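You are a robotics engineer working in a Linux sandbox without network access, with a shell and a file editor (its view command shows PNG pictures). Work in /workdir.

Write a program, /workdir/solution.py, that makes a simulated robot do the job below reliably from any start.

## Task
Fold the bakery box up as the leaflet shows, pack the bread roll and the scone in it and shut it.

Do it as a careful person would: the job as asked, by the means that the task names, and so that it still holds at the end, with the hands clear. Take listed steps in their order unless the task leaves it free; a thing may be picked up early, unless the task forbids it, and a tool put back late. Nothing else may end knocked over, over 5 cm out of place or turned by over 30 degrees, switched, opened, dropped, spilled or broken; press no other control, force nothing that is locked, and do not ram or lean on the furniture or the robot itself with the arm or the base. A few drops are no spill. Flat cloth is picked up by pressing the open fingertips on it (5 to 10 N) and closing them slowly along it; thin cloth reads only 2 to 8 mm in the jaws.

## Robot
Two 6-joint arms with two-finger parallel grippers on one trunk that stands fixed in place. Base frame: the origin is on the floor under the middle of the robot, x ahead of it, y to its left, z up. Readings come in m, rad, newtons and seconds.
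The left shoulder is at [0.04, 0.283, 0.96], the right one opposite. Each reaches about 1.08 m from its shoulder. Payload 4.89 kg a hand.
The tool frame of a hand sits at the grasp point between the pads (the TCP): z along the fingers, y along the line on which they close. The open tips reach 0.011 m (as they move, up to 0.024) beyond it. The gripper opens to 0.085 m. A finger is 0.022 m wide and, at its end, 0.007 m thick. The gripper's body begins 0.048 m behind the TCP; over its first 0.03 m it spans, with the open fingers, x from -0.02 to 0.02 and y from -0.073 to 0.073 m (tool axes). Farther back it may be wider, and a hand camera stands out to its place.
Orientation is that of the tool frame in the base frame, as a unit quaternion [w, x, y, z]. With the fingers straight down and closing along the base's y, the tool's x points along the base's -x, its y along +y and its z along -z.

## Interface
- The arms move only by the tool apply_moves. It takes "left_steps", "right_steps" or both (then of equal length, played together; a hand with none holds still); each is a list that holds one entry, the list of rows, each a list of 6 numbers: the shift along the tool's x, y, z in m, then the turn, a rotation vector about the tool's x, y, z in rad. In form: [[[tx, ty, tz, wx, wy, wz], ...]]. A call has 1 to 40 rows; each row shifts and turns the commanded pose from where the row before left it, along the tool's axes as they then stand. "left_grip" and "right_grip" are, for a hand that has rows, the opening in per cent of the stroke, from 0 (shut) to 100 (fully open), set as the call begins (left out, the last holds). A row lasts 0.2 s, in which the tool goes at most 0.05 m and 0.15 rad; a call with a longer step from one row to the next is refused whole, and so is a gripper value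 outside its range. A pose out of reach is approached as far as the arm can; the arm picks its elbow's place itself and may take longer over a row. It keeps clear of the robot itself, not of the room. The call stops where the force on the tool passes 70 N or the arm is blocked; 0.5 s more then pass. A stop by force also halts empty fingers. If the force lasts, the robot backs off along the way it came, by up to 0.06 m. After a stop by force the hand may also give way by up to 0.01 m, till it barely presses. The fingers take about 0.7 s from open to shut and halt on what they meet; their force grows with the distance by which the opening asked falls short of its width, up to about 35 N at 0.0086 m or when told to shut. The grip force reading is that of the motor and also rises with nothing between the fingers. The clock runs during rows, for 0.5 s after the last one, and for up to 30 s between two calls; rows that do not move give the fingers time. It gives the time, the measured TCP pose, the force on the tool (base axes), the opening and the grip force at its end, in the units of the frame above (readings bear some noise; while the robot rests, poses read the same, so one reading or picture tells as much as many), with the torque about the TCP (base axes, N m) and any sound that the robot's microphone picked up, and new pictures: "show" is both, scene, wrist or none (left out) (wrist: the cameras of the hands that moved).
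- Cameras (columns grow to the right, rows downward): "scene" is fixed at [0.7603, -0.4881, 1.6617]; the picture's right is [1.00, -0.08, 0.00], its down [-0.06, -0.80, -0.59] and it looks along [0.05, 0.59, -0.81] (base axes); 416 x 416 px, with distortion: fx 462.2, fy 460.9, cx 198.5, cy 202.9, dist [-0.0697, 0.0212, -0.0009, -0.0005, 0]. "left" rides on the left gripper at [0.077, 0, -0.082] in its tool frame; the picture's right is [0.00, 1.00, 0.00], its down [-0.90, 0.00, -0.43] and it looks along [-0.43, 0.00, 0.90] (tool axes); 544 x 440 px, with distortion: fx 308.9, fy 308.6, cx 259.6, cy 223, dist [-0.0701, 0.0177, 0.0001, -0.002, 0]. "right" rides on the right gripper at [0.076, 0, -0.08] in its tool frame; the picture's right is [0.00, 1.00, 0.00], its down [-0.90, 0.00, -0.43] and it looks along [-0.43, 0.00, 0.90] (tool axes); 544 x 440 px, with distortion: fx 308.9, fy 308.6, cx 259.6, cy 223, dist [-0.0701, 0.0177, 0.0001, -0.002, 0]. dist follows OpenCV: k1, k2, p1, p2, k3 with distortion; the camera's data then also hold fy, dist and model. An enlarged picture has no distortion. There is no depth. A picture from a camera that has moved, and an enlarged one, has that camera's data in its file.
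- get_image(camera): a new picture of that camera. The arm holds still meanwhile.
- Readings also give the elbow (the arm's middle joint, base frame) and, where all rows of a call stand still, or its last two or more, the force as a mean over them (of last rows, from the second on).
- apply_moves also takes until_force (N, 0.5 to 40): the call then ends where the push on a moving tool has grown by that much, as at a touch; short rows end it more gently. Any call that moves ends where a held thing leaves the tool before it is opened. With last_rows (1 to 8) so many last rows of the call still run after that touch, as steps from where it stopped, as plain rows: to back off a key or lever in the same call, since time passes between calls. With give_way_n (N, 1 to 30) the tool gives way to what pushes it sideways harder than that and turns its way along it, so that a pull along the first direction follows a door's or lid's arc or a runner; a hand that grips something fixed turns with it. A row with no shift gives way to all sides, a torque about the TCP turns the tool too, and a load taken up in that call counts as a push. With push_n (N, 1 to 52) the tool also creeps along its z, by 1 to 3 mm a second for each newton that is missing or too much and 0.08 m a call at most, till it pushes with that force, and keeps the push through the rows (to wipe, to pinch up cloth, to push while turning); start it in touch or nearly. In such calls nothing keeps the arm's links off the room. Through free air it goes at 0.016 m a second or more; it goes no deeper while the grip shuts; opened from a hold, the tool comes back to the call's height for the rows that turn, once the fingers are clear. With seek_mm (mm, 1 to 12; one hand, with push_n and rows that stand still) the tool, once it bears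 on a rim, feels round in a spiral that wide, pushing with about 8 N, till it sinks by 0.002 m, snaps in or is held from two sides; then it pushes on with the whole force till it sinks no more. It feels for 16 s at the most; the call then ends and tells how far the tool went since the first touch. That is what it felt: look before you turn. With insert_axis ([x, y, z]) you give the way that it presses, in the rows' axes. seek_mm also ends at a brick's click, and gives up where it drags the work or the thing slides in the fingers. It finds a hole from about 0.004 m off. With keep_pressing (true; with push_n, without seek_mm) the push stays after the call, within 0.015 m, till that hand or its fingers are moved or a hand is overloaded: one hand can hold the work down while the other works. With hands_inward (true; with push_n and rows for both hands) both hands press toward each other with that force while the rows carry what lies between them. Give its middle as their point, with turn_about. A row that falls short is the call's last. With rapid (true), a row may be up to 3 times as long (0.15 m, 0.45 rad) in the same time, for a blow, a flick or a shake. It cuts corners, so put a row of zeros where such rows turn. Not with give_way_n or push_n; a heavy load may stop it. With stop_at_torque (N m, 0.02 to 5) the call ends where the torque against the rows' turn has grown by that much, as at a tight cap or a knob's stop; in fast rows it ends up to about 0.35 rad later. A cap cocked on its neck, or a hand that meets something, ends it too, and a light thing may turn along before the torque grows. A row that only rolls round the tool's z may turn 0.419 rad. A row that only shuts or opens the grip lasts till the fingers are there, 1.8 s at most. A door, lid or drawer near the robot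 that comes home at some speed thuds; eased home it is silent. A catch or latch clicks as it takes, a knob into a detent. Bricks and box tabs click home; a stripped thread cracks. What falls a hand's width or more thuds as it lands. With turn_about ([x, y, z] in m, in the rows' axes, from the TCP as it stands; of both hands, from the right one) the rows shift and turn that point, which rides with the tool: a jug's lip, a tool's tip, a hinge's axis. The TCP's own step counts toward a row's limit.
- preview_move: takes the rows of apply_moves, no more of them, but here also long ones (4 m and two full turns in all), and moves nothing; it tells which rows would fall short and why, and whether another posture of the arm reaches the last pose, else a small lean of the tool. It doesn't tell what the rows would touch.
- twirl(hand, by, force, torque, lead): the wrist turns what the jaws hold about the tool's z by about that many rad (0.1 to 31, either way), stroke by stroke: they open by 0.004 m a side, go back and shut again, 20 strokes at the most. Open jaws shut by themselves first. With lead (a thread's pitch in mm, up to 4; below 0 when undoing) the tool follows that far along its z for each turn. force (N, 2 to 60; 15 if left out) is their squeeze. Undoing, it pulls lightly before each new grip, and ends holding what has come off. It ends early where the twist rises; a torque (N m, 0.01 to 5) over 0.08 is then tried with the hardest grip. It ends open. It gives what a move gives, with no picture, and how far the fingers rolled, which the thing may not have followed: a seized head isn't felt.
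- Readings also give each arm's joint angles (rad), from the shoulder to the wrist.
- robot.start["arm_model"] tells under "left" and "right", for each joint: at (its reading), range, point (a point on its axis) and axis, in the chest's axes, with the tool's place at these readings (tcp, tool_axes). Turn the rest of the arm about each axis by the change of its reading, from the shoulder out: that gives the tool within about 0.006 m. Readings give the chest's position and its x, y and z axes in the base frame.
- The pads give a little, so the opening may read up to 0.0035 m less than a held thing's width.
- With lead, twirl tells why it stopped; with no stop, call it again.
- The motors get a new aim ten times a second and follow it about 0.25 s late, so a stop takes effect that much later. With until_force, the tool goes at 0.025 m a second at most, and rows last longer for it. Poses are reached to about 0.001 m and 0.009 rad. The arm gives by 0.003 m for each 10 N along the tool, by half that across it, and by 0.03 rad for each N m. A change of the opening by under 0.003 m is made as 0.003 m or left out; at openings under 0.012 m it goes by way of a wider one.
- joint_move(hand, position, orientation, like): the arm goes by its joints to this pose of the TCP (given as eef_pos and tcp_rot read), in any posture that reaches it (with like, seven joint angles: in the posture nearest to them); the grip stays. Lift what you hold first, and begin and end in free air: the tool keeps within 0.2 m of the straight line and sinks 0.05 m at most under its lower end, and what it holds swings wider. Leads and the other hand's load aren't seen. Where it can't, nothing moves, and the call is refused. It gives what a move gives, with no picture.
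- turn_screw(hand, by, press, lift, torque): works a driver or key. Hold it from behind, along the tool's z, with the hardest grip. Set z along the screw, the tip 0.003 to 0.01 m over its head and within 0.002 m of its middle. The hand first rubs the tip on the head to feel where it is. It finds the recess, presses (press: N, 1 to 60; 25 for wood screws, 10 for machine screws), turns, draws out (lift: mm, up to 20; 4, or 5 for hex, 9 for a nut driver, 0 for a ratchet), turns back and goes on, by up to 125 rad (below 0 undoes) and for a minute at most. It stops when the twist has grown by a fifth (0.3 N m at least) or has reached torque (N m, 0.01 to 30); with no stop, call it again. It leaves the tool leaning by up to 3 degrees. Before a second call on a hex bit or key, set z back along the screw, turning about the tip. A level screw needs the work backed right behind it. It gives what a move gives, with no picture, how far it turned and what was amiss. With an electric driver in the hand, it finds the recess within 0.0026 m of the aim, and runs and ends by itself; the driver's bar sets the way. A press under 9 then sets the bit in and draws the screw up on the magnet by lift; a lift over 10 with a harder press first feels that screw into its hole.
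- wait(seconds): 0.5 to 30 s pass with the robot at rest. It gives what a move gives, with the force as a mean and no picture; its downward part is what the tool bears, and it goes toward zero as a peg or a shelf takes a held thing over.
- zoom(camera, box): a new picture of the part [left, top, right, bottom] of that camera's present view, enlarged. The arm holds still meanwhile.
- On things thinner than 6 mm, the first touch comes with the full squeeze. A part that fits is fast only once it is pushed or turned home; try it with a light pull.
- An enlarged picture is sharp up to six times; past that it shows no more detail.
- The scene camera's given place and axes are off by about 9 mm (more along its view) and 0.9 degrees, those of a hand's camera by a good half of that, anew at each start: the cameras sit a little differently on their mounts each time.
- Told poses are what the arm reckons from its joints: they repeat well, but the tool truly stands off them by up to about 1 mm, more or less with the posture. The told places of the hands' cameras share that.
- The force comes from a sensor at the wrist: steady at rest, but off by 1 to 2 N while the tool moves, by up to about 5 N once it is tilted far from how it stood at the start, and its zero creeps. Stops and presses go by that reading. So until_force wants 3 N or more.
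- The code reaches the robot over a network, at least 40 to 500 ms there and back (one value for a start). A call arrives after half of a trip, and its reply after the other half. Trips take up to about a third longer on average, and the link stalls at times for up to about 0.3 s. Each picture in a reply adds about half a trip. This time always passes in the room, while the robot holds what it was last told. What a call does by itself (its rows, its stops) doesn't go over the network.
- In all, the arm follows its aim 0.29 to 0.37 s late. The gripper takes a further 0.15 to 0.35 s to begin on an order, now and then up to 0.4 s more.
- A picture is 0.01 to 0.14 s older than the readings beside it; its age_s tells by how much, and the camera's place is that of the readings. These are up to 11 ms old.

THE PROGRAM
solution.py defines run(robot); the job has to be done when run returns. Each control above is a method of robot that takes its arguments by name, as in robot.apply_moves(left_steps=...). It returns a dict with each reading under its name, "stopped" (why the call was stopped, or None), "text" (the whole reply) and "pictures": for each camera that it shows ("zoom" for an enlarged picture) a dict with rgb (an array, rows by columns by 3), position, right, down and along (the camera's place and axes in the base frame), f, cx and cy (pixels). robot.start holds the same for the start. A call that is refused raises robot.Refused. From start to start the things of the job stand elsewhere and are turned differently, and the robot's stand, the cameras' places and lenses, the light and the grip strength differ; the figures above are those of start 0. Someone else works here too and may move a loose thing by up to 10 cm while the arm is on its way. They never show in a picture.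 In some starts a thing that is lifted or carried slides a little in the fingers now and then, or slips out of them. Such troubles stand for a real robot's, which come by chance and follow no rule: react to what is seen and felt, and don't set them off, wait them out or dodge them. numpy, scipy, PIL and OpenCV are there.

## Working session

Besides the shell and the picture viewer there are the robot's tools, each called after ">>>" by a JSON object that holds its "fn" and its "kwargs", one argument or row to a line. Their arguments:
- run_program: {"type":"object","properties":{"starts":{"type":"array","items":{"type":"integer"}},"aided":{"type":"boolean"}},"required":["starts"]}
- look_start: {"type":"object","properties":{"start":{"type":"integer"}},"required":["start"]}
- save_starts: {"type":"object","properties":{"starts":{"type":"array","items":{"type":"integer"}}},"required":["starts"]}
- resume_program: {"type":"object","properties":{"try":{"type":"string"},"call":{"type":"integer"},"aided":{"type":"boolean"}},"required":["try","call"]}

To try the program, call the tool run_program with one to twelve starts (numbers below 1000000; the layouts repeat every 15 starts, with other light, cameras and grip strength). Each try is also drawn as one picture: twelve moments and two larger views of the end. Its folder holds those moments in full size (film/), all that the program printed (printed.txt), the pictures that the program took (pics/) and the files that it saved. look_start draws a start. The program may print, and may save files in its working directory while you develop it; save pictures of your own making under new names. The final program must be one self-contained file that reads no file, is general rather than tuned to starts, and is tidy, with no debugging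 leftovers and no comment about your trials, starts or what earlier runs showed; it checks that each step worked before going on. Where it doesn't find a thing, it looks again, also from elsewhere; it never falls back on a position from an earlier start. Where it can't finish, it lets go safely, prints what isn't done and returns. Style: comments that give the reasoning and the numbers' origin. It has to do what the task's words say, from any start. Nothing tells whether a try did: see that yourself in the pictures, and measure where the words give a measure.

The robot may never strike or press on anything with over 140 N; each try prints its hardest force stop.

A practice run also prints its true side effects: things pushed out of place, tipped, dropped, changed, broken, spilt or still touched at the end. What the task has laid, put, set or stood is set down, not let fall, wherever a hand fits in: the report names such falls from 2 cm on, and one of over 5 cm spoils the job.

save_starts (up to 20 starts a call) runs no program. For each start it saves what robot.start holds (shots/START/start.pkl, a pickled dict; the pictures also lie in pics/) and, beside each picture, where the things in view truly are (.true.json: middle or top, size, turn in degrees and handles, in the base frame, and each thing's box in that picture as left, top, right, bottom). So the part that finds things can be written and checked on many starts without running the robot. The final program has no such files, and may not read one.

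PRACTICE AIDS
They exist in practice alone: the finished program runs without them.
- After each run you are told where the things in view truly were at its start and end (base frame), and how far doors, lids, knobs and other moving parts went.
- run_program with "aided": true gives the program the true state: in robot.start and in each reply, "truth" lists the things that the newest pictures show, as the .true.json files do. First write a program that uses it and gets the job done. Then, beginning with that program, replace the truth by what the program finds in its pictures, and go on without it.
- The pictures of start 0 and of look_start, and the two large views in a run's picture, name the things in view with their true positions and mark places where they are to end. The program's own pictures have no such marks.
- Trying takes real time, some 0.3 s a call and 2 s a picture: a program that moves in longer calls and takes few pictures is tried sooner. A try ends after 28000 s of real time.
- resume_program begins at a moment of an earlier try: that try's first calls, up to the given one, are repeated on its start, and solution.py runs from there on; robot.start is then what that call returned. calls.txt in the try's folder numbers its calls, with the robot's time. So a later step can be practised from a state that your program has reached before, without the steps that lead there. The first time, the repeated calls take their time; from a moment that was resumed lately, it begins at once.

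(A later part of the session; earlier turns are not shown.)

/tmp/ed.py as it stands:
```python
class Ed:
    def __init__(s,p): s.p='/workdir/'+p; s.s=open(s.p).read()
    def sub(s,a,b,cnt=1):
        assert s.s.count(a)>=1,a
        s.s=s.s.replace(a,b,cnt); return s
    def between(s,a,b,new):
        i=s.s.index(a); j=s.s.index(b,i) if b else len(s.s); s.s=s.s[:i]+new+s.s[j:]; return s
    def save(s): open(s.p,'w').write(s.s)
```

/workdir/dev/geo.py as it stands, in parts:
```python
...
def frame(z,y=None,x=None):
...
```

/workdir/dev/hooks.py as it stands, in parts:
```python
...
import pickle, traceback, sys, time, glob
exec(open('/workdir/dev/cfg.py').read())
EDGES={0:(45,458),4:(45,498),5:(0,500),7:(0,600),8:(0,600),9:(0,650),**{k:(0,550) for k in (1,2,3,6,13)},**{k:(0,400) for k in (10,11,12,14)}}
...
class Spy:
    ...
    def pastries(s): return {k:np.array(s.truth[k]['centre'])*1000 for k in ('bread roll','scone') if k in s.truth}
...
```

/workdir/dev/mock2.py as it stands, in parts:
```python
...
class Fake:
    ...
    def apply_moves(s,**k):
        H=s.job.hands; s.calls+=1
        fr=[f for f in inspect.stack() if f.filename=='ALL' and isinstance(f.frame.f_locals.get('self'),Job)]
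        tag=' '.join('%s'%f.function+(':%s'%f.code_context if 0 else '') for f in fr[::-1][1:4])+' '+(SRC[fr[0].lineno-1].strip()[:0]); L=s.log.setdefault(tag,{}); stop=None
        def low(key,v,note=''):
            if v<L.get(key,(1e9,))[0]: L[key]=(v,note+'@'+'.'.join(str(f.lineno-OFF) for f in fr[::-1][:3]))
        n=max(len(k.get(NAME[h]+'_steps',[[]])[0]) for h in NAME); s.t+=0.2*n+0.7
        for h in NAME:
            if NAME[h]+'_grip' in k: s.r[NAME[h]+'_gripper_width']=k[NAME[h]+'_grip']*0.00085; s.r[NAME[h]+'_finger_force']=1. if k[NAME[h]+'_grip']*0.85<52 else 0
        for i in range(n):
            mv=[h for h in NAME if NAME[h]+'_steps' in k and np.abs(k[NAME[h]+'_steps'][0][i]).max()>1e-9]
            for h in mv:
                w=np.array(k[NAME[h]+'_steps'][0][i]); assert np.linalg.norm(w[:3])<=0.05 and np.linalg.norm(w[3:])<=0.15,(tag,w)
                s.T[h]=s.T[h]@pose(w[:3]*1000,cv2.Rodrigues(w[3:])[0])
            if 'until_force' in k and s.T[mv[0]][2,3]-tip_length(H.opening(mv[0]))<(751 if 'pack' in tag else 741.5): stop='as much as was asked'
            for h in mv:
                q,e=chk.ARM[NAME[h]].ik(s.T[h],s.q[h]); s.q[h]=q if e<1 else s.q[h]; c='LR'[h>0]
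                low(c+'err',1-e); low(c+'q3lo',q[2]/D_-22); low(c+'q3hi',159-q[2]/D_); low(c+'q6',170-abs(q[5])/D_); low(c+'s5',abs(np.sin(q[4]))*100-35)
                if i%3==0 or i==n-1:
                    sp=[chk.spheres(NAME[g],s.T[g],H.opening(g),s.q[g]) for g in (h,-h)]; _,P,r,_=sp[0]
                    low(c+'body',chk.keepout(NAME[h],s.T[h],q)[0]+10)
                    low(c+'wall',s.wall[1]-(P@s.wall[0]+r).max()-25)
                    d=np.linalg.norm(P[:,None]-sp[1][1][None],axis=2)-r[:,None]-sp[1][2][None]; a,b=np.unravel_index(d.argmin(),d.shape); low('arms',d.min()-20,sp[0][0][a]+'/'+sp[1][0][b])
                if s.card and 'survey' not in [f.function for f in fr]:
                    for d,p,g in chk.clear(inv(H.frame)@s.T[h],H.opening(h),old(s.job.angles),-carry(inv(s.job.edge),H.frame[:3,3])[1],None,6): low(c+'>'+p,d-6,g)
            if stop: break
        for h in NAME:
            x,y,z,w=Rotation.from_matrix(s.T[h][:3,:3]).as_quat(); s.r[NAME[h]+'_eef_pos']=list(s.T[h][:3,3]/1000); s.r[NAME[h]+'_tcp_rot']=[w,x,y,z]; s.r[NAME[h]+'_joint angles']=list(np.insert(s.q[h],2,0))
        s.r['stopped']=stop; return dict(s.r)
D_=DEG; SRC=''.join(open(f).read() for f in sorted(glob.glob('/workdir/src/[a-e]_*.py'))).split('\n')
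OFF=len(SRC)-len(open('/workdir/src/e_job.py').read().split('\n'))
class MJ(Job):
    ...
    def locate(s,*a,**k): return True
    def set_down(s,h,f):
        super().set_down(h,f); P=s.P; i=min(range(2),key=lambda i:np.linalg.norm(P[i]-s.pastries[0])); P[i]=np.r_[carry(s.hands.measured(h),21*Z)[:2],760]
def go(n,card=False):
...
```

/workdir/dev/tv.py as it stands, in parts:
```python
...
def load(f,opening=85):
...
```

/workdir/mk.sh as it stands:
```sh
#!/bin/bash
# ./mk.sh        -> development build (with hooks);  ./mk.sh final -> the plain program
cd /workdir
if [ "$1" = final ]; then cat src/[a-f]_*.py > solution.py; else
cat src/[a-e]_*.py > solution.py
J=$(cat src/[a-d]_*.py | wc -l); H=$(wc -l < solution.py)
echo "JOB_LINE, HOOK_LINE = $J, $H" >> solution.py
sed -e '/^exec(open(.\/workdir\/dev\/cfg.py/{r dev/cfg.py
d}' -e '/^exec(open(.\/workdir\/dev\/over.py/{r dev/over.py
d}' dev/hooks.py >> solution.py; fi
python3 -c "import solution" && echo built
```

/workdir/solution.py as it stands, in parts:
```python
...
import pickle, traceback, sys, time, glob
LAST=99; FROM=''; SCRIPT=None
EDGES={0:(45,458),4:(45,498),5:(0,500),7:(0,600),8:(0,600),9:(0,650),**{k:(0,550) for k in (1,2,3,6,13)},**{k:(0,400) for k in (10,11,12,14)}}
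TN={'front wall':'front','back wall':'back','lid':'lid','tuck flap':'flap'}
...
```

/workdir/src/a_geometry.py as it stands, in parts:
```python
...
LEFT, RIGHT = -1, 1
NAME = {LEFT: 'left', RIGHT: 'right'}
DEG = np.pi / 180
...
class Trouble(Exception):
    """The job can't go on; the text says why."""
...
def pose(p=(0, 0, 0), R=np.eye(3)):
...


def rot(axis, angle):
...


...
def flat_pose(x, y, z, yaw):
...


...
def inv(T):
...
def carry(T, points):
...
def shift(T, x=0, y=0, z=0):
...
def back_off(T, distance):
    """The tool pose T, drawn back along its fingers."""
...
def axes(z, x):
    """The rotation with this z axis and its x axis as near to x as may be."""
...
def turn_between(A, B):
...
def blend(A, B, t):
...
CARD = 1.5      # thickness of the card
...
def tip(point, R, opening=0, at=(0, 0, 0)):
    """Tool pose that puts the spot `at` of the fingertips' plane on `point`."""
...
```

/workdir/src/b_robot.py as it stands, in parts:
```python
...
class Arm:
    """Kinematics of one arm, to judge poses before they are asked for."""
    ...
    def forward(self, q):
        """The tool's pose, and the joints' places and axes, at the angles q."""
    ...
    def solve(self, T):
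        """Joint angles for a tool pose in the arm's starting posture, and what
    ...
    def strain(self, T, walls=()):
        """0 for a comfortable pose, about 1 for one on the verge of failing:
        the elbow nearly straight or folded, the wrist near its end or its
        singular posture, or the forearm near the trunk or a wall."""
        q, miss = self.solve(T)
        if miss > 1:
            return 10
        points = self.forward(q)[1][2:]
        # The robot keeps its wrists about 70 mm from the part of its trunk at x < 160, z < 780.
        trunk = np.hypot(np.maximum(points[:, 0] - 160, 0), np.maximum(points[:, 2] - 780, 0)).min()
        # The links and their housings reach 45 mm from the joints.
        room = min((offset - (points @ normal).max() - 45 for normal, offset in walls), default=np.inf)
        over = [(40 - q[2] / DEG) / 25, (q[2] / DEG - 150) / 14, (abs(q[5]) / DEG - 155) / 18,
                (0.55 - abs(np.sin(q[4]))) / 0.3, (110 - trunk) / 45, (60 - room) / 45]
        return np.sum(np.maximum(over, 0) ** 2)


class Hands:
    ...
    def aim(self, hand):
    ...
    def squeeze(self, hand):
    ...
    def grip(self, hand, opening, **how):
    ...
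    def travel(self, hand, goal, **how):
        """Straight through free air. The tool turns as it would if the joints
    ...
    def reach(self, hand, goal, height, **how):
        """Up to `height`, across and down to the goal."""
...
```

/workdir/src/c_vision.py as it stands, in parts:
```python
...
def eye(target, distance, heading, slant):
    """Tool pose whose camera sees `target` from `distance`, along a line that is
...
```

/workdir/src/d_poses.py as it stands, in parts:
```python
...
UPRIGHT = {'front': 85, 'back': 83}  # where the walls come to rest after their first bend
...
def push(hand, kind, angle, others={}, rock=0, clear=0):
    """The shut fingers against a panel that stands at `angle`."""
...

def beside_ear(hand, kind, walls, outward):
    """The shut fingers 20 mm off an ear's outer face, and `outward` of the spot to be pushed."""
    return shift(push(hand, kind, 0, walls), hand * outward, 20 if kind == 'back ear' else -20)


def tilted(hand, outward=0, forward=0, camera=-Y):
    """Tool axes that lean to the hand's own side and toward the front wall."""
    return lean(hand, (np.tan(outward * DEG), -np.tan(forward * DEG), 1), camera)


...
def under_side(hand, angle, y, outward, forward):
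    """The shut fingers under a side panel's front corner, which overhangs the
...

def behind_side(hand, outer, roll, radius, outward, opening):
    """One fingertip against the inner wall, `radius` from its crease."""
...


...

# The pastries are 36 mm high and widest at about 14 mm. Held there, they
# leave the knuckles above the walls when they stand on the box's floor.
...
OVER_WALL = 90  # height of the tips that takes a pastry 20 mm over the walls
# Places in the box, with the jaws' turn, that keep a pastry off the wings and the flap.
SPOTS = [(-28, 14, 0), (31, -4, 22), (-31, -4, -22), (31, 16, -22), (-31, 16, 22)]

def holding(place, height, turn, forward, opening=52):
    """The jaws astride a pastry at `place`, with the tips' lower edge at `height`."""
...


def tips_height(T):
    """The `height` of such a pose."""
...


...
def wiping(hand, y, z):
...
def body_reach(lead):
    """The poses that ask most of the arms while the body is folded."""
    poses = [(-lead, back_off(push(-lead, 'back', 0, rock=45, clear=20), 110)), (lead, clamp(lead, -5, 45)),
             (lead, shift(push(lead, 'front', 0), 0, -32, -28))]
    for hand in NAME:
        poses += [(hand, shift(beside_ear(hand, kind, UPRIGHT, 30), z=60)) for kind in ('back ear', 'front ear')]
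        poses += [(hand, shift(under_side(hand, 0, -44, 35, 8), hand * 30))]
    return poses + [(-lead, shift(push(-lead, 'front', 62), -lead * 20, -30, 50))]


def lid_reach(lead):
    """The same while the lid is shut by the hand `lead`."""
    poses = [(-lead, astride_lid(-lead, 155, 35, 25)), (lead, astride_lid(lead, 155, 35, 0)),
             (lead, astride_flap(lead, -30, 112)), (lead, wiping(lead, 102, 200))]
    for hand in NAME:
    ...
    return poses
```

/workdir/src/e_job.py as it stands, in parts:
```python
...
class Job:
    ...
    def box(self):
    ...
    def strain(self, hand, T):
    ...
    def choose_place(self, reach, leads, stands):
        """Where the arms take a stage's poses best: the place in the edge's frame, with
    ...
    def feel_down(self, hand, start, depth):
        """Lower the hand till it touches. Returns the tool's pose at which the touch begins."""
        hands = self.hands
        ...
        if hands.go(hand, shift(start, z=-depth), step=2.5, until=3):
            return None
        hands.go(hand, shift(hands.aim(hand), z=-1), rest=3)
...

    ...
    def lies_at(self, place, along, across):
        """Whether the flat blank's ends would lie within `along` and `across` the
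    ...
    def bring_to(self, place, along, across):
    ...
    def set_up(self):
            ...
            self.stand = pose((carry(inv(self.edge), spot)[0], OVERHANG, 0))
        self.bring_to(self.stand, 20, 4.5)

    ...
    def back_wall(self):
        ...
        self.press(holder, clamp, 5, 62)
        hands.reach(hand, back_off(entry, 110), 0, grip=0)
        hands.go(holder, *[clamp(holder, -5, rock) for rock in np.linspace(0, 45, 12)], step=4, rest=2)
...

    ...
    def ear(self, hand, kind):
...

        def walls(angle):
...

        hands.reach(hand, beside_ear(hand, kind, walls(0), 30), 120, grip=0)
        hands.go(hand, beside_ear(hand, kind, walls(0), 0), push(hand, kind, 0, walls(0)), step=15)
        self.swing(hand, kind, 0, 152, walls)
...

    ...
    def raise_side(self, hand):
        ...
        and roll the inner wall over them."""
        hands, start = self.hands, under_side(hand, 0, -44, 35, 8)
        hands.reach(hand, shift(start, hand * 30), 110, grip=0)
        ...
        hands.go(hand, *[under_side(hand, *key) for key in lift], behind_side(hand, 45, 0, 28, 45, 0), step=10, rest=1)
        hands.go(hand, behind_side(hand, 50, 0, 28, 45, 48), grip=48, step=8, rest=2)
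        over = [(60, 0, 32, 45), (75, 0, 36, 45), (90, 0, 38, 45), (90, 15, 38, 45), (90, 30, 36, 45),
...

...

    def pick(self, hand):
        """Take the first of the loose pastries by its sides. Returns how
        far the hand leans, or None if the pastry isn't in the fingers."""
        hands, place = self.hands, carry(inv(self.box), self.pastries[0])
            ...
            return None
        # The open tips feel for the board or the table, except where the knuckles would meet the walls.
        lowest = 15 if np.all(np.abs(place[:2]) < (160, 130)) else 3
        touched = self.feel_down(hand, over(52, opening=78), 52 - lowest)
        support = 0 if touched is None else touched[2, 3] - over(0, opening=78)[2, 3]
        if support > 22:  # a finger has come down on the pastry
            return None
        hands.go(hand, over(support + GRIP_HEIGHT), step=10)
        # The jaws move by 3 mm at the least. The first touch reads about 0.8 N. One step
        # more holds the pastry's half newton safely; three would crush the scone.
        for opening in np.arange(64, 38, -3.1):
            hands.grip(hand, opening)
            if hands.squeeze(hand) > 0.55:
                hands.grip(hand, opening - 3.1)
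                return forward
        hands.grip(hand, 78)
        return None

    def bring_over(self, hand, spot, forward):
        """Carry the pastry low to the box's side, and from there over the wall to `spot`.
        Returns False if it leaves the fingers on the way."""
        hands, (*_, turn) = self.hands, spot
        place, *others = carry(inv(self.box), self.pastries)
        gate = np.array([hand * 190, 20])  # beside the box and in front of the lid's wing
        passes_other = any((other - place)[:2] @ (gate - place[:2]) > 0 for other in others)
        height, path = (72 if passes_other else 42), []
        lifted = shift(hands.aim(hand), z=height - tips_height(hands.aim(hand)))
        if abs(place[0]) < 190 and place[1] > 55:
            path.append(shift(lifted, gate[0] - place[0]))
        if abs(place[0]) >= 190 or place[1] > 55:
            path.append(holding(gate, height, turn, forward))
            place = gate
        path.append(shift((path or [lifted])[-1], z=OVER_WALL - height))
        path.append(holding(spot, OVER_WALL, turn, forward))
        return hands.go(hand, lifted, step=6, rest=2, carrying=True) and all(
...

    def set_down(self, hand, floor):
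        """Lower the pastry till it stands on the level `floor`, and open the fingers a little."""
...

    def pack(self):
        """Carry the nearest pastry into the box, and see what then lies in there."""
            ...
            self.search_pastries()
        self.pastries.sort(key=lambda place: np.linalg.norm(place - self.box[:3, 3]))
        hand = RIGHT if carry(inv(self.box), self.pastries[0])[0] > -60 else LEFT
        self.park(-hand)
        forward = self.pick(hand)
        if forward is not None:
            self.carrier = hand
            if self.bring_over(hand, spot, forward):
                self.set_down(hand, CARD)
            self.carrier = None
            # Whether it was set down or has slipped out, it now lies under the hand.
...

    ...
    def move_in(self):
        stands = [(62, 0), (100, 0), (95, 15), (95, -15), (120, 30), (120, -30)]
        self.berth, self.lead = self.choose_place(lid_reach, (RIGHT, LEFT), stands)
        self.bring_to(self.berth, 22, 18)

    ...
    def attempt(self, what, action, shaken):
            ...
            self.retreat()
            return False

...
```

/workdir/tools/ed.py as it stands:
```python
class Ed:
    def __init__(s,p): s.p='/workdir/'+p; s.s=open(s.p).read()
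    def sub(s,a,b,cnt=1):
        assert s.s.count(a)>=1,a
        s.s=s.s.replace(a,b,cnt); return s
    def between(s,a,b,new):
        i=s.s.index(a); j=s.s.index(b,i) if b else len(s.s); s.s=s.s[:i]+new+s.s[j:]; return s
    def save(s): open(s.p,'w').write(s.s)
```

```bash
cd /workdir; python3 tools/tr.py 041/104 192 198 | cut -c1-170; python3 tools/tr.py 041/104 158 168 | cut -c1-170; cat > dev/cfg.py <<'EOF'
LAST=-1; FROM='041/104'
def SCRIPT(J,S):
    H=J.hands
    def pv(name,T,hand=LEFT):
        A=H.told[hand]; P=[H.frame@shift(T,z=110-T[2,3]+60),H.frame@T]; st=[inv(a)@b for a,b in zip([A]+P,P)]
        r=S.r.preview_move(**{NAME[hand]+'_steps':[[[*map(float,s[:3,3]/1000),*map(float,turn_between(np.eye(4),s))] for s in st]]})
        print(name,(H.arm[hand].solve(P[1])[0]/DEG).round(),r['text'][:330].replace('\n',' '))
    pv('side',shift(under_side(LEFT,0,-44,35,8),-30))
    pv('side0',under_side(LEFT,0,-44,35,8))
    pv('ear',beside_ear(LEFT,'front ear',{'front':74},30))
    pv('ear0',beside_ear(LEFT,'front ear',{'front':74},0))
EOF
./mk.sh
```

```text
192  fold_side:429>raise_side:377 L[-216 -44 90] |     
193  fold_side:429>raise_side:377 L[-216 -44 10] |     
194  attempt:700>retreat:682 L[-216 -43 10] w12.1/0.0 |     
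195  attempt:700>retreat:684 L[-225 -46 23] |     
196  attempt:700>retreat:682 R[78 6 4] w43.2/0.0 |     
197  attempt:700>retreat:684 R[78 1 45] |     
198  attempt:700>retreat:685 R[78 1 194] |     
===== 6 lock the left side wall (look)
158  hold_side:341>press:293 R[78 6 23] |     
159  hold_side:341>press:294 R[78 6 2] F3,-4,21 |     
160  fold_ears:417>ear:351 L[-138 -85 98] w0.0/26.1 |     
161  fold_ears:417>ear:351 L[-138 -86 37] |     
162  fold_ears:417>ear:352 L[-108 -66 13] | lfe.    
163  ear:353>swing:287 L[-59 -30 22] | F79 lfe154    
164 wait fold_ears:417>ear:354 |     
165  ear:355>swing:287 L[-102 -35 21] | F77 lfe.    
166  fold_ears:417>ear:357 L[-124 -51 85] |  (-0.4 0.5 y0.2)   
167  attempt:696>fold_ears:418 R[78 6 87] |     
built
```

>>> {"fn": "resume_program", "kwargs": {
  "try": "041_start104",
  "call": 192,
  "aided": true
}}

```text
start 104: the program ran to its end; ended at 523 s after 4 calls; force stops 0; side effects: rollbox is still touched; rollbox right side is still touched; picture: runs/042_start104/film.png
truly, at the start (base frame, m): bakery box middle [0.537, 0.013, 0.741], turned -83.0 degrees; bread roll middle [0.679, -0.282, 0.768], turned -90.0 degrees; bakery box inside top [0.541, 0.014, 0.742], turned -83.0 degrees; scone middle [0.679, -0.378, 0.768], turned -90.0 degrees; bakery box left wall top middle [0.521, 0.149, 0.741], turned to -0.0 degrees (shut 90.0, open 0.0); bakery box left outer wall middle [0.524, 0.12, 0.741], turned to -0.0 degrees (shut 90.0, open 0.0); bakery box left inner wall middle [0.517, 0.178, 0.741], turned to -0.0 degrees (shut 90.0, open 0.0); bakery box left back ear middle [0.601, 0.122, 0.741], turned to 0.0 degrees (shut 90.0, open 0.0); bakery box left front ear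 middle [0.45, 0.104, 0.741], turned to -0.0 degrees (shut 90.0, open 0.0); bakery box back wall middle [0.615, 0.022, 0.741], turned to -0.0 degrees (shut 90.0, open 0.0); bakery box left lid wing middle [0.681, 0.124, 0.741], turned to 0.0 degrees (shut 90.0, open 0.0); bakery box front wall middle [0.46, 0.004, 0.741], turned to 0.0 degrees (shut 90.0, open 0.0); bakery box lid middle [0.691, 0.032, 0.741], turned to -0.0 degrees (shut 90.0, open 0.0); cooling board middle [0.679, -0.33, 0.745], turned -180.0 degrees; bakery box right back ear middle [0.625, -0.078, 0.741], turned to 0.0 degrees (shut 90.0, open 0.0); bakery box right outer wall middle [0.55, -0.094, 0.741], turned to -0.0 degrees (shut 90.0, open 0.0)
truly, at the end (base frame, m): bakery box middle [0.423, 0.012, 0.741], turned -88.0 degrees; bread roll middle [0.679, -0.282, 0.768], turned -90.0 degrees; bakery box inside top [0.427, 0.012, 0.742], turned -88.0 degrees; scone middle [0.679, -0.378, 0.768], turned -90.0 degrees; bakery box right back ear middle [0.458, -0.067, 0.769], turned to 87.0 degrees (shut 90.0, open 0.0); bakery box right front ear middle [0.396, -0.067, 0.767], turned to 90.7 degrees (shut 90.0, open 0.0); bakery box right outer wall middle [0.427, -0.096, 0.741], turned to -0.0 degrees (shut 90.0, open 0.0); bakery box right wall top middle [0.428, -0.125, 0.741], turned to 0.1 degrees (shut 90.0, open 0.0); bakery box right inner wall middle [0.429, -0.154, 0.741], turned to -0.0 degrees (shut 90.0, open 0.0); bakery box back wall middle [0.477, 0.014, 0.768], turned to 83.6 degrees (shut 90.0, open 0.0); bakery box front wall middle [0.371, 0.01, 0.768], turned to 86.9 degrees (shut 90.0, open 0.0); bakery box right lid wing middle [0.503, -0.078, 0.842], turned to 0.0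 degrees (shut 90.0, open 0.0); bakery box lid middle [0.499, 0.015, 0.841], turned to -16.0 degrees (shut 90.0, open 0.0); bakery box left inner wall middle [0.417, 0.178, 0.741], turned to -0.0 degrees (shut 90.0, open 0.0); bakery box left wall top middle [0.418, 0.149, 0.741], turned to 0.1 degrees (shut 90.0, open 0.0); bakery box left front ear middle [0.39, 0.089, 0.767], turned to 90.7 degrees (shut 90.0, open 0.0)
truly, parts that move: bakery box left wall top turns from 90 (shut) to 0 (open) degrees: -0 at the start, -0 to 0.1 on the way, 0.1 at the end; bakery box left outer wall turns from 90 (shut) to 0 (open) degrees: -0 at the start, -0 to 0.1 on the way, -0 at the end; bakery box left inner wall turns from 90 (shut) to 0 (open) degrees: -0 at the start, -0 to -0 on the way, -0 at the end; bakery box left back ear turns from 90 (shut) to 0 (open) degrees: 0 at the start, -18 to 148.9 on the way, 87.6 at the end; bakery box left front ear turns from 90 (shut) to 0 (open) degrees: -0 at the start, -15.4 to 153.8 on the way, 90.7 at the end; bakery box back wall turns from 90 (shut) to 0 (open) degrees: -0 at the start, -0.5 to 145.6 on the way, 83.6 at the end; bakery box left lid wing turns from 90 (shut) to 0 (open) degrees: 0 at the start, 0 to 2.4 on the way, 1.3 at the end; bakery box front wall turns from 90 (shut) to 0 (open) degrees: 0 at the start, 0 to 145.2 on the way, 86.9 at the end
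resumed False
side [-20.  34. 160. 189.  55. -17.] left hand would fall short: row 2 (row 2: the arm would meet the robot's body; short by 0.049 m and 0.0 rad; no clear posture reaches the last pose from here; it does with the tool turned by [-0.262, -0.017, -0.017] rad about the base axes)
side0 [-13.  36. 158. 195.  54.  -9.] every row is in reach
ear [ 16.  24. 160. 205.  79.  23.] left hand would fall short: row 2 (row 2: the arm would meet the robot's body; short by 0.04 m and 0.0 rad; no clear posture reaches the last pose from here; it does with the tool turned by [-0.244, -0.035, -0.07] rad about the base axes)
ear0 [ 23.  24. 156. 202.  81.  29.] every row is in reach
STOPPED t=520 B84 F87 lid-16 rbe87
```

```bash
cd /workdir; grep -n -A14 "^def side" dev/ops.py | cut -c1-210 | head -24; cat > /tmp/k1.py <<'EOF'
import sys,pickle,glob
exec(''.join(open(f).read() for f in sorted(glob.glob('/workdir/src/[a-e]_*.py'))))
st=pickle.load(open('/workdir/shots/14/start.pkl','rb')); A=Arm(st,LEFT); B=flat_pose(422.5,11.5,740,-88.2)
print((A.range/DEG).round())
def show(n,T):
    q,m=A.solve(B@T); P=A.forward(q)[1]
    print(n,(q/DEG).round(),round(m),[tuple(int(v) for v in p) for p in P[2:]],'strain %.2f'%A.strain(B@T))
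S=shift(under_side(LEFT,0,-44,35,8),-30); E=beside_ear(LEFT,'front ear',{'front':74},30)
show('side bad',S); show('side stop',shift(S,z=43)); show('side stop2',shift(S,-9,-2,56)); show('side0 ok',shift(S,30))
show('ear bad',E); show('ear stop',shift(E,z=34)); show('ear stop b',shift(E,z=24)); show('ear0 ok',shift(E,30)); show('ear hi',shift(E,z=85))
show('side hi',shift(S,z=123))
print(A.points.round())
EOF
python3 /tmp/k1.py
```

```text
78:def side_pose(s,ow,roll,r,y,t,w,f=0,off=0):
79-    n='lr'[s>0]; T=folded({n+'ow':ow,n+'wt':roll/2,n+'iw':roll/2})[n+'iw']
80-    return touch(T,(s*(139.5+r),y),tilt_out(s,t,f),w,off,sides=(s,))
81-def cup(s,roll,r,t,c=1.0):
82-    n='lr'[s>0]; T=folded({n+'ow':90,n+'wt':roll/2,n+'iw':roll/2})[n+'iw']
83-    Q=ap(T,[s*(139.5+r),0,-MID]); w=(81.45+c-s*Q[0])/np.cos(t*D)
84-    return tip(Q,tilt_out(s,t),w,at=(0,s*w/2,0)),w
85-def up(b,s,z=110): b.go({s:shift(b.aim(s),z=max(0,z-b.aim(s)[2,3]))})
86-def repush(b,s):
87-    for n,K,a0,d in (('F',KF,62,(20,-30,50)),('B',KB,62,(110,10,30))):
88-        P=lambda a,off=0:sweep(s,n,K,a,off=off)
89-        up(b,s); out=shift(P(a0),s*d[0],d[1],d[2])
90-        b.travel({s:shift(out,z=max(0,120-out[2,3]))},grip={s:0}); b.go({s:[out,P(a0)]}); b.rep('at',s)
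91-        arc(b,s,P,a0,94,tag=n); b.wait(2); arc(b,s,P,94,75); b.expect(**{n:87}); b.go({s:out})
92:def side_wall(b,s):
93-    n='lr'[s>0]
94-    def lift(ow,y,t,f): return tip([s*(74.5+111.3*np.cos(ow*D)),y,111.3*np.sin(ow*D)-33],tilt_out(s,t,f))
95-    T0=lift(0,-44,35,8)
96-    up(b,s); b.travel({s:shift(T0,s*30,0,120)},grip={s:0})
97-    b.go({s:shift(T0,s*30)}); b.go({s:T0},step=10,hold=1); b.rep('under',s)
98-    b.go({s:[lift(*k) for k in ((10,-44,35,8),(20,-44,37,8),(28,-40,40,6),(37,-20,43,3))]+[side_pose(s,45,0,28,0,45,0)]},step=10,hold=1); b.rep('45',s)
99-    b.go({s:side_pose(s,50,0,28,0,45,48)},grip={s:48},step=8,hold=2)
100-    K=[(60,0,32,45),(75,0,36,45),(90,0,38,45),(90,15,38,45),(90,30,36,45),(90,45,34,45),(90,60,32,45),(90,75,30,45),(90,90,29,45),(90,100,31,40),(90,110,35,35),(90,122,42,25)]
101-    b.go({s:[side_pose(s,ow,roll,r,0,t,48) for ow,roll,r,t in K]},step=8,hold=2); b.rep('rolled',s)
[[-170.  170.]
 [ -95.  112.]
 [   2.  164.]
 [ -66.  273.]
 [-170.  170.]
 [-175.  175.]]
side bad [-20.  34. 160. 189.  55. -17.] 0 [(284, 493, 1313), (199, 462, 931), (242, 343, 931), (349, 319, 842)] strain 0.46
side stop [-20.  17. 160. 172.  55. -17.] 0 [(180, 455, 1366), (199, 462, 974), (242, 343, 974), (349, 319, 885)] strain 0.49
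side stop2 [-22.  11. 160. 165.  55. -20.] 0 [(137, 443, 1377), (194, 466, 990), (241, 348, 990), (347, 328, 898)] strain 0.51
side0 ok [-13.  36. 158. 194.  54.  -9.] 0 [(305, 469, 1303), (211, 447, 923), (239, 324, 923), (350, 289, 842)] strain 0.34
ear bad [ 16.  24. 160. 205.  78.  23.] 0 [(222, 365, 1349), (199, 372, 957), (164, 250, 957), (283, 195, 903)] strain 0.48
ear stop [ 16.  11. 159. 191.  78.  23.] 0 [(133, 391, 1377), (199, 372, 991), (164, 250, 991), (283, 195, 937)] strain 0.43
ear stop b [ 16.  14. 159. 195.  78.  23.] 0 [(159, 383, 1371), (199, 372, 981), (164, 250, 981), (283, 195, 927)] strain 0.45
ear0 ok [ 22.  24. 156. 202.  81.  29.] 0 [(217, 347, 1348), (218, 347, 956), (169, 229, 956), (283, 165, 903)] strain 0.17
ear hi [ 16.  -6. 156. 172.  78.  23.] 0 [(11, 426, 1382), (199, 372, 1042), (164, 250, 1042), (283, 195, 988)] strain 0.22
side hi [-20. -10. 156. 141.  55. -17.] 0 [(-8, 388, 1378), (199, 462, 1054), (242, 343, 1054), (349, 319, 965)] strain 0.17
[[  60.  420.  960.]
 [  22.  288.  960.]
 [ 126.  394. 1379.]
 [ 482.  291. 1252.]
 [ 447.  169. 1252.]
 [ 543.  141. 1152.]]
```

View /workdir/runs/042_start104/film.png

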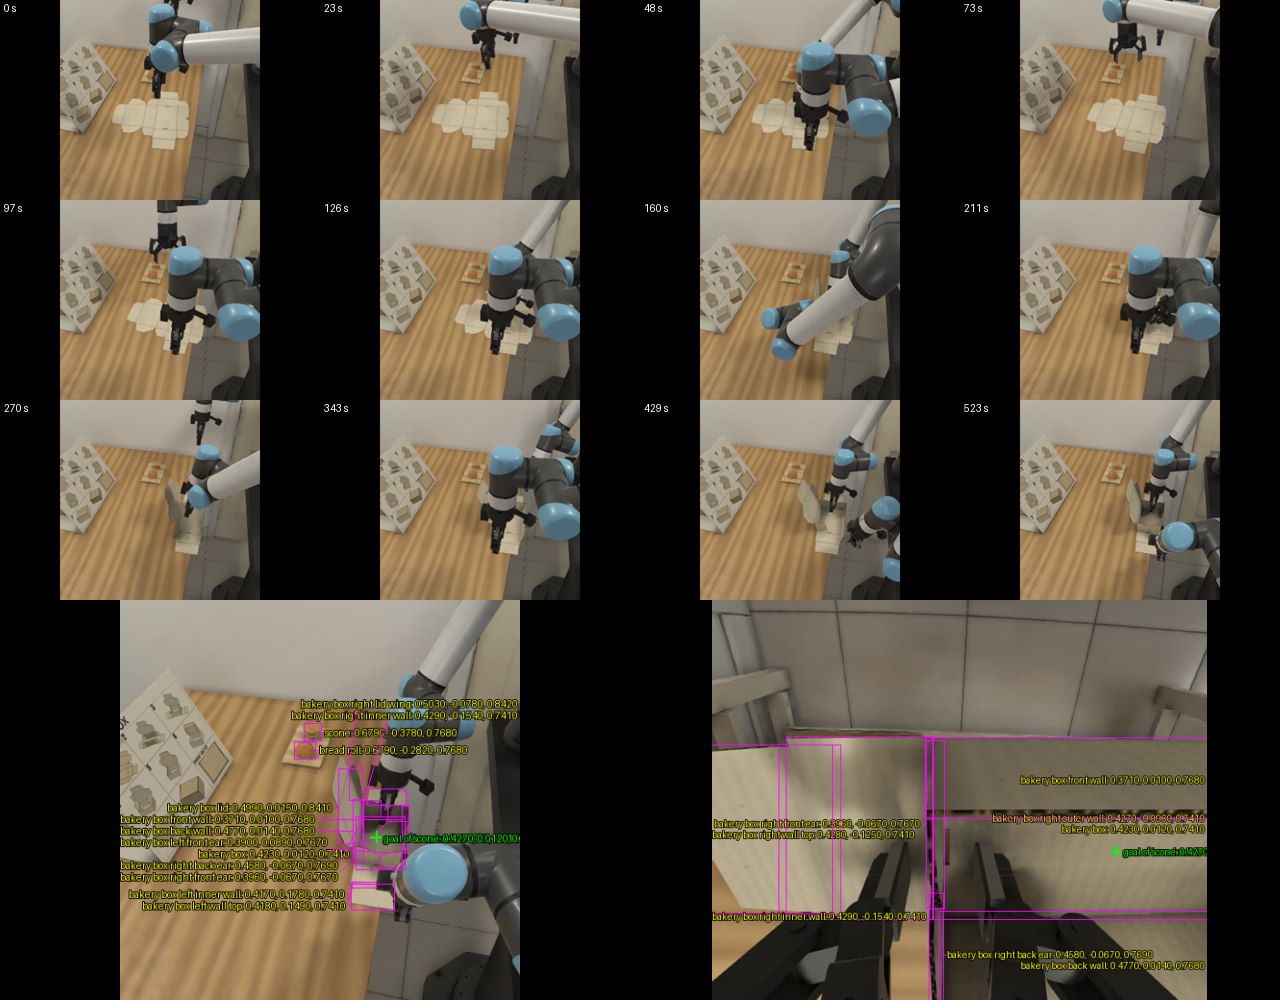

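```bash
cd /workdir
cat > /tmp/e3.py <<'EOF'
import sys; sys.path.insert(0,'/workdir/tools')
from ed import Ed
b=Ed('src/b_robot.py')
b.sub("""        over = [(40 - q[2] / DEG) / 25, (q[2] / DEG - 150) / 14,""","""        # At an elbow bend of 159 degrees the wrist meets the shoulder.
        over = [(40 - q[2] / DEG) / 25, (q[2] / DEG - 149) / 9,""").save()
d=Ed('src/d_poses.py')
d.between("def beside_ear","def tilted",'''def beside_ear(hand, kind, walls, far):
    """The shut fingers 17 mm off an ear's outer face. Coming from `far` above,
    they keep 30 mm further out at the back, where the lid's wing stands."""
    return shift(push(hand, kind, 0, walls), *((hand * 30 * far, 20) if kind == 'back ear' else (0, -17)))


''')
d.sub("def behind_side",'''def beside_side(hand, y):
    """The shut fingers, nearly upright, just off that corner."""
    return tip((hand * 203, y, -30), tilted(hand, 20, 8))


def behind_side''')
d.sub("beside_ear(hand, kind, UPRIGHT, 30)","beside_ear(hand, kind, UPRIGHT, True)")
d.sub("[(hand, shift(under_side(hand, 0, -44, 35, 8), hand * 30))]","[(hand, beside_side(hand, -52)), (hand, under_side(hand, 0, -44, 30, 8))]")
d.between("# The pastries are 36 mm high","# Places in the box","""# The roll is a dome, which slides out of the jaws unless they take it by its foot.
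GRIP_HEIGHT = 5
SET_HEIGHT = 13  # with the tips this high, the knuckles just clear the walls
OVER_WALL = 85   # and this high, a pastry passes 20 mm over them
""")
d.between("def holding","def tips_height",'''def holding(place, height, turn, forward=0, opening=52):
    """The jaws astride a pastry at `place`, with the tips' lowest corners at
    `height`. A leaning hand goes further over, to bring those corners to the middle."""
    R, low = rot(Z, turn) @ tilted(RIGHT, 0, forward), 11 * np.sin(forward * DEG)
    return tip((*place[:2] - low * R[:2, 0], height + low), R, opening)


''')
d.save()
e=Ed('src/e_job.py')
e.sub("""beside_ear(hand, kind, walls(0), 30)""","beside_ear(hand, kind, walls(0), True)").sub("beside_ear(hand, kind, walls(0), 0)","beside_ear(hand, kind, walls(0), False)")
e.between("        self.bring_to(self.stand, 20, 4.5)","    # ----",'''        self.bring_to(self.folding_place(), 15, 4)

    def folding_place(self):
        """Rocking the blank turns it by 2 degrees and draws it 2 mm toward the robot."""
        return shift(self.stand, y=-2) if self.angles else self.stand @ flat_pose(0, 0, 0, -2 * self.lead)

    def at_edge(self):
        return self.stand is not None and self.lies_at(self.folding_place(), 30, 10.5)

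''')
e.between("        hands, start = self.hands, under_side","        hands.go(hand, behind_side(hand, 50",'''        # The finger, 22 mm wide, has to pass the table's edge and still reach under the corner, at y = -46.
        hands, edge = self.hands, -carry(inv(self.edge) @ self.box, hand * 200 * X)[1]
        y = np.clip(edge - 17, -47, -43)
        hands.reach(hand, shift(beside_side(hand, y - 7), z=42), 110, grip=0)
        if not hands.go(hand, beside_side(hand, y - 7), step=5, until=6):
            raise Trouble("a finger meets the table's edge")
        hands.go(hand, beside_side(hand, y), under_side(hand, 0, y, 30, 8), step=6, turn=4, rest=1)
        lift = [(10, y, 33, 8), (20, y, 37, 8), (28, -40, 40, 6), (37, -20, 43, 3)]
        hands.go(hand, *[under_side(hand, *key) for key in lift], behind_side(hand, 45, 0, 28, 45, 0), step=10, rest=1)
''')
e.sub("""        \"\"\"Take the first of the loose pastries by its sides. Returns how
        far the hand leans, or None if the pastry isn't in the fingers.\"\"\"""","""        \"\"\"Take the first of the loose pastries by its sides; False if it isn't in the fingers.\"\"\"""")
e.between("        # The open tips feel for the board","    def set_down",'''        # The open tips feel for the board or the table, except where the knuckles would meet the walls.
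        lowest = SET_HEIGHT if np.all(np.abs(place[:2]) < (160, 130)) else 3
        touched = self.feel_down(hand, over(52, opening=78), 52 - lowest)
        support = 0 if touched is None else touched[2, 3] - over(0, opening=78)[2, 3]
        if support > 22:  # a finger has come down on the pastry
            return False
        hands.go(hand, over(max(support + GRIP_HEIGHT, lowest)), step=10)
        # The jaws move by 3 mm at the least. About 2 N hold a pastry's half newton.
        # The scone, 52 mm across, crumbles when it is squeezed by 10 mm, so they stop at 5.
        for opening in np.arange(65.3, 46, -3.1):
            hands.grip(hand, opening)
            if hands.squeeze(hand) > 1.8:
                break
        return True

    def bring_over(self, hand, spot):
        """Carry the pastry low to the box's side, and from there over the wall to `spot`.
        Returns False if it leaves the fingers on the way."""
        hands, (*_, turn) = self.hands, spot
        place, *others = carry(inv(self.box), self.pastries)
        gate = np.array([hand * 190, 20])  # beside the box and in front of the lid's wing
        passes_other = any((other - place)[:2] @ (gate - place[:2]) > 0 for other in others)
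        height, path = (70 if passes_other else 36), []
        lifted = shift(hands.aim(hand), z=height - tips_height(hands.aim(hand)))
        if abs(place[0]) < 190 and place[1] > 55:
            path.append(shift(lifted, gate[0] - place[0]))
        if abs(place[0]) >= 190 or place[1] > 55:
            path.append(holding(gate, height, turn))
        path += [shift((path or [lifted])[-1], z=OVER_WALL - height), holding(spot, OVER_WALL, turn)]
        return hands.go(hand, lifted, step=5, rest=2, carrying=True) and hands.squeeze(hand) > 0.3 and all(
            hands.travel(hand, goal, step=20, carrying=True) for goal in path)

''')
e.between("    def set_down","    def pack",'''    def set_down(self, hand):
        """Lower the pastry as far as the knuckles let it, and open the fingers a little."""
        hands = self.hands
        standing = shift(hands.aim(hand), z=SET_HEIGHT - tips_height(hands.aim(hand)))
        hands.go(hand, standing, step=4, until=3, carrying=True)
        hands.grip(hand, 60)
        self.carrier = None

''')
e.sub("""        forward = self.pick(hand)
        if forward is not None:
            self.carrier = hand
            if self.bring_over(hand, spot, forward):
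                self.set_down(hand, CARD)
""","""        if self.pick(hand):
            self.carrier = hand
            if self.bring_over(hand, spot):
                self.set_down(hand)
""").sub("self.set_down(hand, CARD)","self.set_down(hand)")
i=e.s.index("    def pick"); j=e.s.index("    def bring_over"); e.s=e.s[:i]+e.s[i:j].replace("return None","return False")+e.s[j:]
e.save()
m=Ed('dev/mock2.py').sub("159-q[2]/D_","156.5-q[2]/D_").sub("def set_down(s,h,f):\n        super().set_down(h,f)","def set_down(s,h):\n        super().set_down(h)").sub("stop='as much as was asked'","stop='as much as was asked' if 'raise_side' not in tag else None").save()
open('/workdir/dev/cfg.py','w').write("LAST=99; FROM=''; SCRIPT=None\n")
EOF
python3 /tmp/e3.py && ./mk.sh && (timeout 500 python3 dev/mock2.py 14c  > /tmp/m1.txt 2>&1 & timeout 500 python3 dev/mock2.py 0 12 9 > /tmp/m2.txt 2>&1; wait; grep -v "drag\|press \|hold_\|wing\|flap\|tuck\|swing  [LR]>" /tmp/m1.txt | cut -c1-330; cat /tmp/m2.txt | cut -c1-230)
```

```text
built
   packed [[-28.0, 14.0, 20.0]]
   packed [[31.0, -4.0, 20.0], [-28.0, 14.0, 20.0]]
== 14  [422.  13.] -92 1 [462.  13.] -90 1 t 738 calls 313
    look  Rwall -1:@63.39
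      R>base -4:pad-@307 R>TABLE -7:pad+@310 R>F -6:knuck-@307 L>B -0:pad+@317 L>TABLE -0:pad+@317 L>lid 1:pad+@317 L>llw -3:mid-@324 L>lbe 3:pad+@324 R>lwt 4:back+@555 R>liw 4:back+@555 R>lid 5:sbox@555 R>riw 2:back-@555 R>rwt 2:back-@555 R>rbe 6:back-@555 L>lwt 2:pad-@644 L>low 2:pad-@644 L>liw 5:pad-@644 L>lfe 5:pad-@644
    ear  R>rbe -4:back+@424.355 R>rfe -3:pad-@424.355 L>TABLE 4:pad+@424.355 L>lbe -4:pad-@424.355 L>lfe -3:pad+@424.355
    straighten  L>llw 6:body@432.369
    raise_side  L>liw -4:pad-@436.387 L>lfe 4:pad+@436.392 L>lbe 4:pad+@436.392 Rq3hi -1:@436.387 R>riw -4:pad+@436.387 R>rbe 4:pad-@436.392 R>rfe 4:pad-@436.392
    lock_side  L>lfe 2:pad+@437.411 L>lbe 2:pad+@437.411 L>base 4:pad-@437.411 L>low 4:pad+@437.411 L>TABLE 6:pad-@437.411 R>rbe 2:pad-@437.411 R>rfe 2:pad-@437.411 R>base 4:pad+@437.411 R>row 4:pad-@437.411 R>TABLE 6:pad+@437.411
    pick feel_down  R>TABLE 3:pad+@548.502.239
    set_down  R>lid 1:sbox@551.536 R>lwt 1:knuck+@551.536 R>liw 1:knuck+@551.536 R>low 1:knuck+@551.536 R>lbe 4:knuck+@551.536 R>riw 1:knuck-@551.536 R>rwt 1:knuck-@551.536 R>row 1:knuck-@551.536 R>rbe 4:knuck-@551.536
== 0  [622.  57.] -47 1 [627. 190.] -75 -1 t 763 calls 313
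== 12  [422.  -3.] -92 1 [462.  -3.] -90 1 t 738 calls 312
    raise_side  Rq3hi -2:@436.387
== 9  [672.  50.] -92 1 [712. -15.] -90 1 t 751 calls 314
    search_pastries look  Rwall -10:@73.103.39
      Lq3lo -18:@306
```

```bash
cd /workdir; sed -i 's/lift = \[(10, y, 33, 8), (20, y, 37, 8), (28, -40, 40, 6)/lift = [(10, y, 30, 8), (20, y, 33, 8), (28, -40, 38, 6)/' src/e_job.py; cat > /tmp/k2.py <<'EOF'
import sys,pickle,glob
exec(''.join(open(f).read() for f in sorted(glob.glob('/workdir/src/[a-e]_*.py'))))
st=pickle.load(open('/workdir/shots/9/start.pkl','rb')); A={h:Arm(st,h) for h in NAME}
for y in (-50,-25,0,25,50,90):
    B=flat_pose(672,y,740,-92); P=body_reach(RIGHT)
    print(y,' '.join('%s%.0f:%.2f'%('LR'[h>0],A[h].solve(B@T)[0][2]/DEG,A[h].strain(B@T)) for h,T in P))
B=flat_pose(672,50,740,-92); G=B@body_reach(RIGHT)[0][1]; S=pose((540,390,990),axes(-Z,-X)); a=A[LEFT]; q0,q1=a.solve(S)[0],a.solve(G)[0]; print((q0/DEG).round(),(q1/DEG).round())
for t in np.linspace(0,1,7):
    F=a.forward(q0+(q1-q0)*t)[0]; T=pose(blend(S,G,t)[:3,3],F[:3,:3]); print(round(t,2),(a.solve(T)[0]/DEG).round(),(F[:3,3]-T[:3,3]).round())
EOF
python3 /tmp/k2.py
```

```text
-50 L2:10.00 R116:0.00 R124:0.00 L89:0.00 L116:0.00 L114:0.00 L113:0.00 R97:0.00 R125:0.00 R121:0.00 R120:0.00 L118:0.00
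-25 L2:10.00 R113:0.00 R121:0.00 L90:0.00 L118:0.00 L115:0.00 L114:0.00 R96:0.00 R123:0.00 R120:0.00 R119:0.00 L121:0.00
0 L2:10.00 R111:0.00 R118:0.00 L91:0.00 L120:0.00 L116:0.00 L115:0.00 R95:0.00 R121:0.00 R119:0.00 R118:0.00 L124:0.00
25 L2:10.00 R108:0.00 R115:0.00 L92:0.00 L122:0.00 L117:0.00 L116:0.00 R94:0.00 R119:0.00 R118:0.00 R117:0.00 L127:0.00
50 L5:1.99 R105:0.00 R112:0.00 L93:0.00 L124:0.00 L118:0.00 L116:0.00 R93:0.00 R117:0.00 R116:0.00 R116:0.00 L129:0.00
90 L5:2.00 R100:0.00 R106:0.00 L93:0.00 L126:0.00 L118:0.00 L116:0.00 R91:0.00 R113:0.00 R114:0.00 R114:0.00 L133:0.00
[-13.   0. 113. 113.  90. -13.] [-4. 81.  5. 37. 49. -5.]
0.0 [-13.   0. 113. 113.  90. -13.] [-0. -0. -0.]
0.17 [-11.  11. 103. 106.  83. -11.] [32.  9. 29.]
0.33 [-10.  22.  91.  97.  76. -10.] [54. 14. 44.]
0.5 [-8. 33. 78. 87. 69. -9.] [65. 14. 46.]
0.67 [-7. 45. 63. 76. 63. -8.] [62. 11. 38.]
0.83 [-6. 58. 44. 62. 56. -6.] [40.  6. 22.]
1.0 [-4. 80.  5. 37. 49. -5.] [-0. -0. -0.]
```

```bash
cd /workdir; cat > /tmp/e4.py <<'EOF'
import sys; sys.path.insert(0,'/workdir/tools')
from ed import Ed
Ed('src/e_job.py').sub("hands.reach(hand, back_off(entry, 110), 0, grip=0)","hands.reach(hand, shift(entry, hand * 90), 0, grip=0)").save()
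Ed('src/d_poses.py').sub("back_off(push(-lead, 'back', 0, rock=45, clear=20), 110)","shift(push(-lead, 'back', 0, rock=45, clear=20), -lead * 90)").save()
EOF
python3 /tmp/e4.py; python3 /tmp/k2.py | head -6 | cut -c1-40; ./mk.sh && (timeout 550 python3 dev/mock2.py 9c 4  > /tmp/m1.txt 2>&1 & timeout 550 python3 dev/mock2.py 0 12 7 8 5 1 11 > /tmp/m2.txt 2>&1; wait; grep  "==\|^      \|q3\|err" /tmp/m1.txt | cut -c1-330; cat /tmp/m2.txt | cut -c1-230)
```

```text
-50 L41:0.00 R116:0.00 R124:0.00 L89:0.0
-25 L42:0.00 R113:0.00 R121:0.00 L90:0.0
0 L43:0.00 R111:0.00 R118:0.00 L91:0.00 
25 L44:0.00 R108:0.00 R115:0.00 L92:0.00
50 L44:0.00 R105:0.00 R112:0.00 L93:0.00
90 L44:0.00 R100:0.00 R106:0.00 L93:0.00
built
== 9  [672. -50.] -92 1 [712.  15.] -90 -1 t 746 calls 312
      R>base -4:pad-@307 R>TABLE -6:pad+@310 R>F -6:knuck-@307 L>B -0:pad+@317 L>TABLE -0:pad+@317 L>lid 1:pad+@317 L>llw -3:mid-@324 L>lbe 3:pad+@324 R>liw 4:back+@555 R>lwt 4:back+@555 R>lid 5:sbox@555 R>riw 2:back-@555 R>rwt 2:back-@555 R>rbe 6:back-@555 R>row 2:pad-@644 R>rfe 5:pad+@644
== 4  [619. 116.] -47 1 [561. 313.] -75 -1 t 765 calls 313
      Rerr -16:@555 Rq3lo -20:@555
    check look_at_box look  Rerr -224:@556.131.46 Rq3lo -20:@556.131.46
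    bring_over  Rerr -2:@550.529 Rq3lo -20:@550.529
    set_down  Rq3lo -17:@551.536
== 0  [622.  57.] -47 1 [627. 190.] -75 -1 t 762 calls 313
== 12  [422.  -3.] -92 1 [462.  -3.] -90 1 t 738 calls 312
    raise_side  Rq3hi -1:@436.387
== 7  [622.  39.] -92 1 [662.  14.] -90 1 t 731 calls 309
== 8  [622. -23.] -92 1 [662. -23.] -90 1 t 749 calls 309
== 5  [522.  24.] -92 1 [562.  24.] -90 1 t 762 calls 319
== 1  [572.  20.] -92 1 [612.  20.] -90 1 t 740 calls 309
== 11  [422.  -9.] -92 1 [462.  -9.] -90 1 t 742 calls 313
    look  Rwall -6:@63.39
    raise_side  Rq3hi -2:@436.387
```

```bash
cd /workdir; cat > /tmp/e5.py <<'EOF'
import sys; sys.path.insert(0,'/workdir/tools')
from ed import Ed
e=Ed('src/e_job.py')
e.sub("self.choose_place(lid_reach, (RIGHT, LEFT), stands)","self.choose_place(partial(lid_reach, self.packer()), (RIGHT, LEFT), stands)")
e.sub("""        self.pastries.sort(key=lambda place: np.linalg.norm(place - self.box[:3, 3]))
        hand = RIGHT if carry(inv(self.box), self.pastries[0])[0] > -60 else LEFT
""","""        self.pastries.sort(key=lambda place: np.linalg.norm(place - self.box[:3, 3]))
        hand = self.packer()
""")
e.sub("    def pack(self):",'''    def packer(self):
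        """The hand on whose side the next pastry lies."""
        return LEFT if self.pastries and carry(inv(self.box), self.pastries[0])[0] < -60 else RIGHT

    def pack(self):''')
e.save()
d=Ed('src/d_poses.py')
d.sub('''def lid_reach(lead):
    """The same while the lid is shut by the hand `lead`."""''','''def lid_reach(packer, lead):
    """The same while one hand packs the box and the hand `lead` shuts it."""''')
d.sub("(lead, wiping(lead, 102, 200))]","(lead, wiping(lead, 102, 200)),\n             (packer, holding(SPOTS[0], 200, 0))]")
d.save()
EOF
python3 /tmp/e5.py;  ./mk.sh && (timeout 550 python3 dev/mock2.py 4 9 2 3 > /tmp/m1.txt 2>&1 & timeout 550 python3 dev/mock2.py 0 10 6 13 > /tmp/m2.txt 2>&1; wait; cat /tmp/m1.txt /tmp/m2.txt | cut -c1-230)
```

```text
built
== 4  [619. 116.] -47 1 [561. 278.] -60 -1 t 759 calls 311
    check look_at_box look  Rq3lo -7:@560.131.46
    hold_lid  Rq3lo -19:@635.574
== 9  [672. -50.] -92 1 [712.  15.] -90 -1 t 746 calls 312
    search_pastries look  Rwall -10:@73.103.39
== 2  [572. -11.] -92 1 [612. -11.] -90 1 t 741 calls 312
    look  Rwall -16:@63.39
== 3  [572. -34.] -92 1 [612.  -9.] -90 1 t 737 calls 308
== 0  [622.  57.] -47 1 [610. 172.] -60 -1 t 763 calls 313
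== 10  [422. -10.] -92 1 [462. -10.] -90 1 t 734 calls 313
    raise_side  Rq3hi -2:@436.387
== 6  [572. -23.] -92 1 [612. -23.] -90 1 t 733 calls 308
== 13  [572. -24.] -92 1 [612. -24.] -90 1 t 728 calls 308
```

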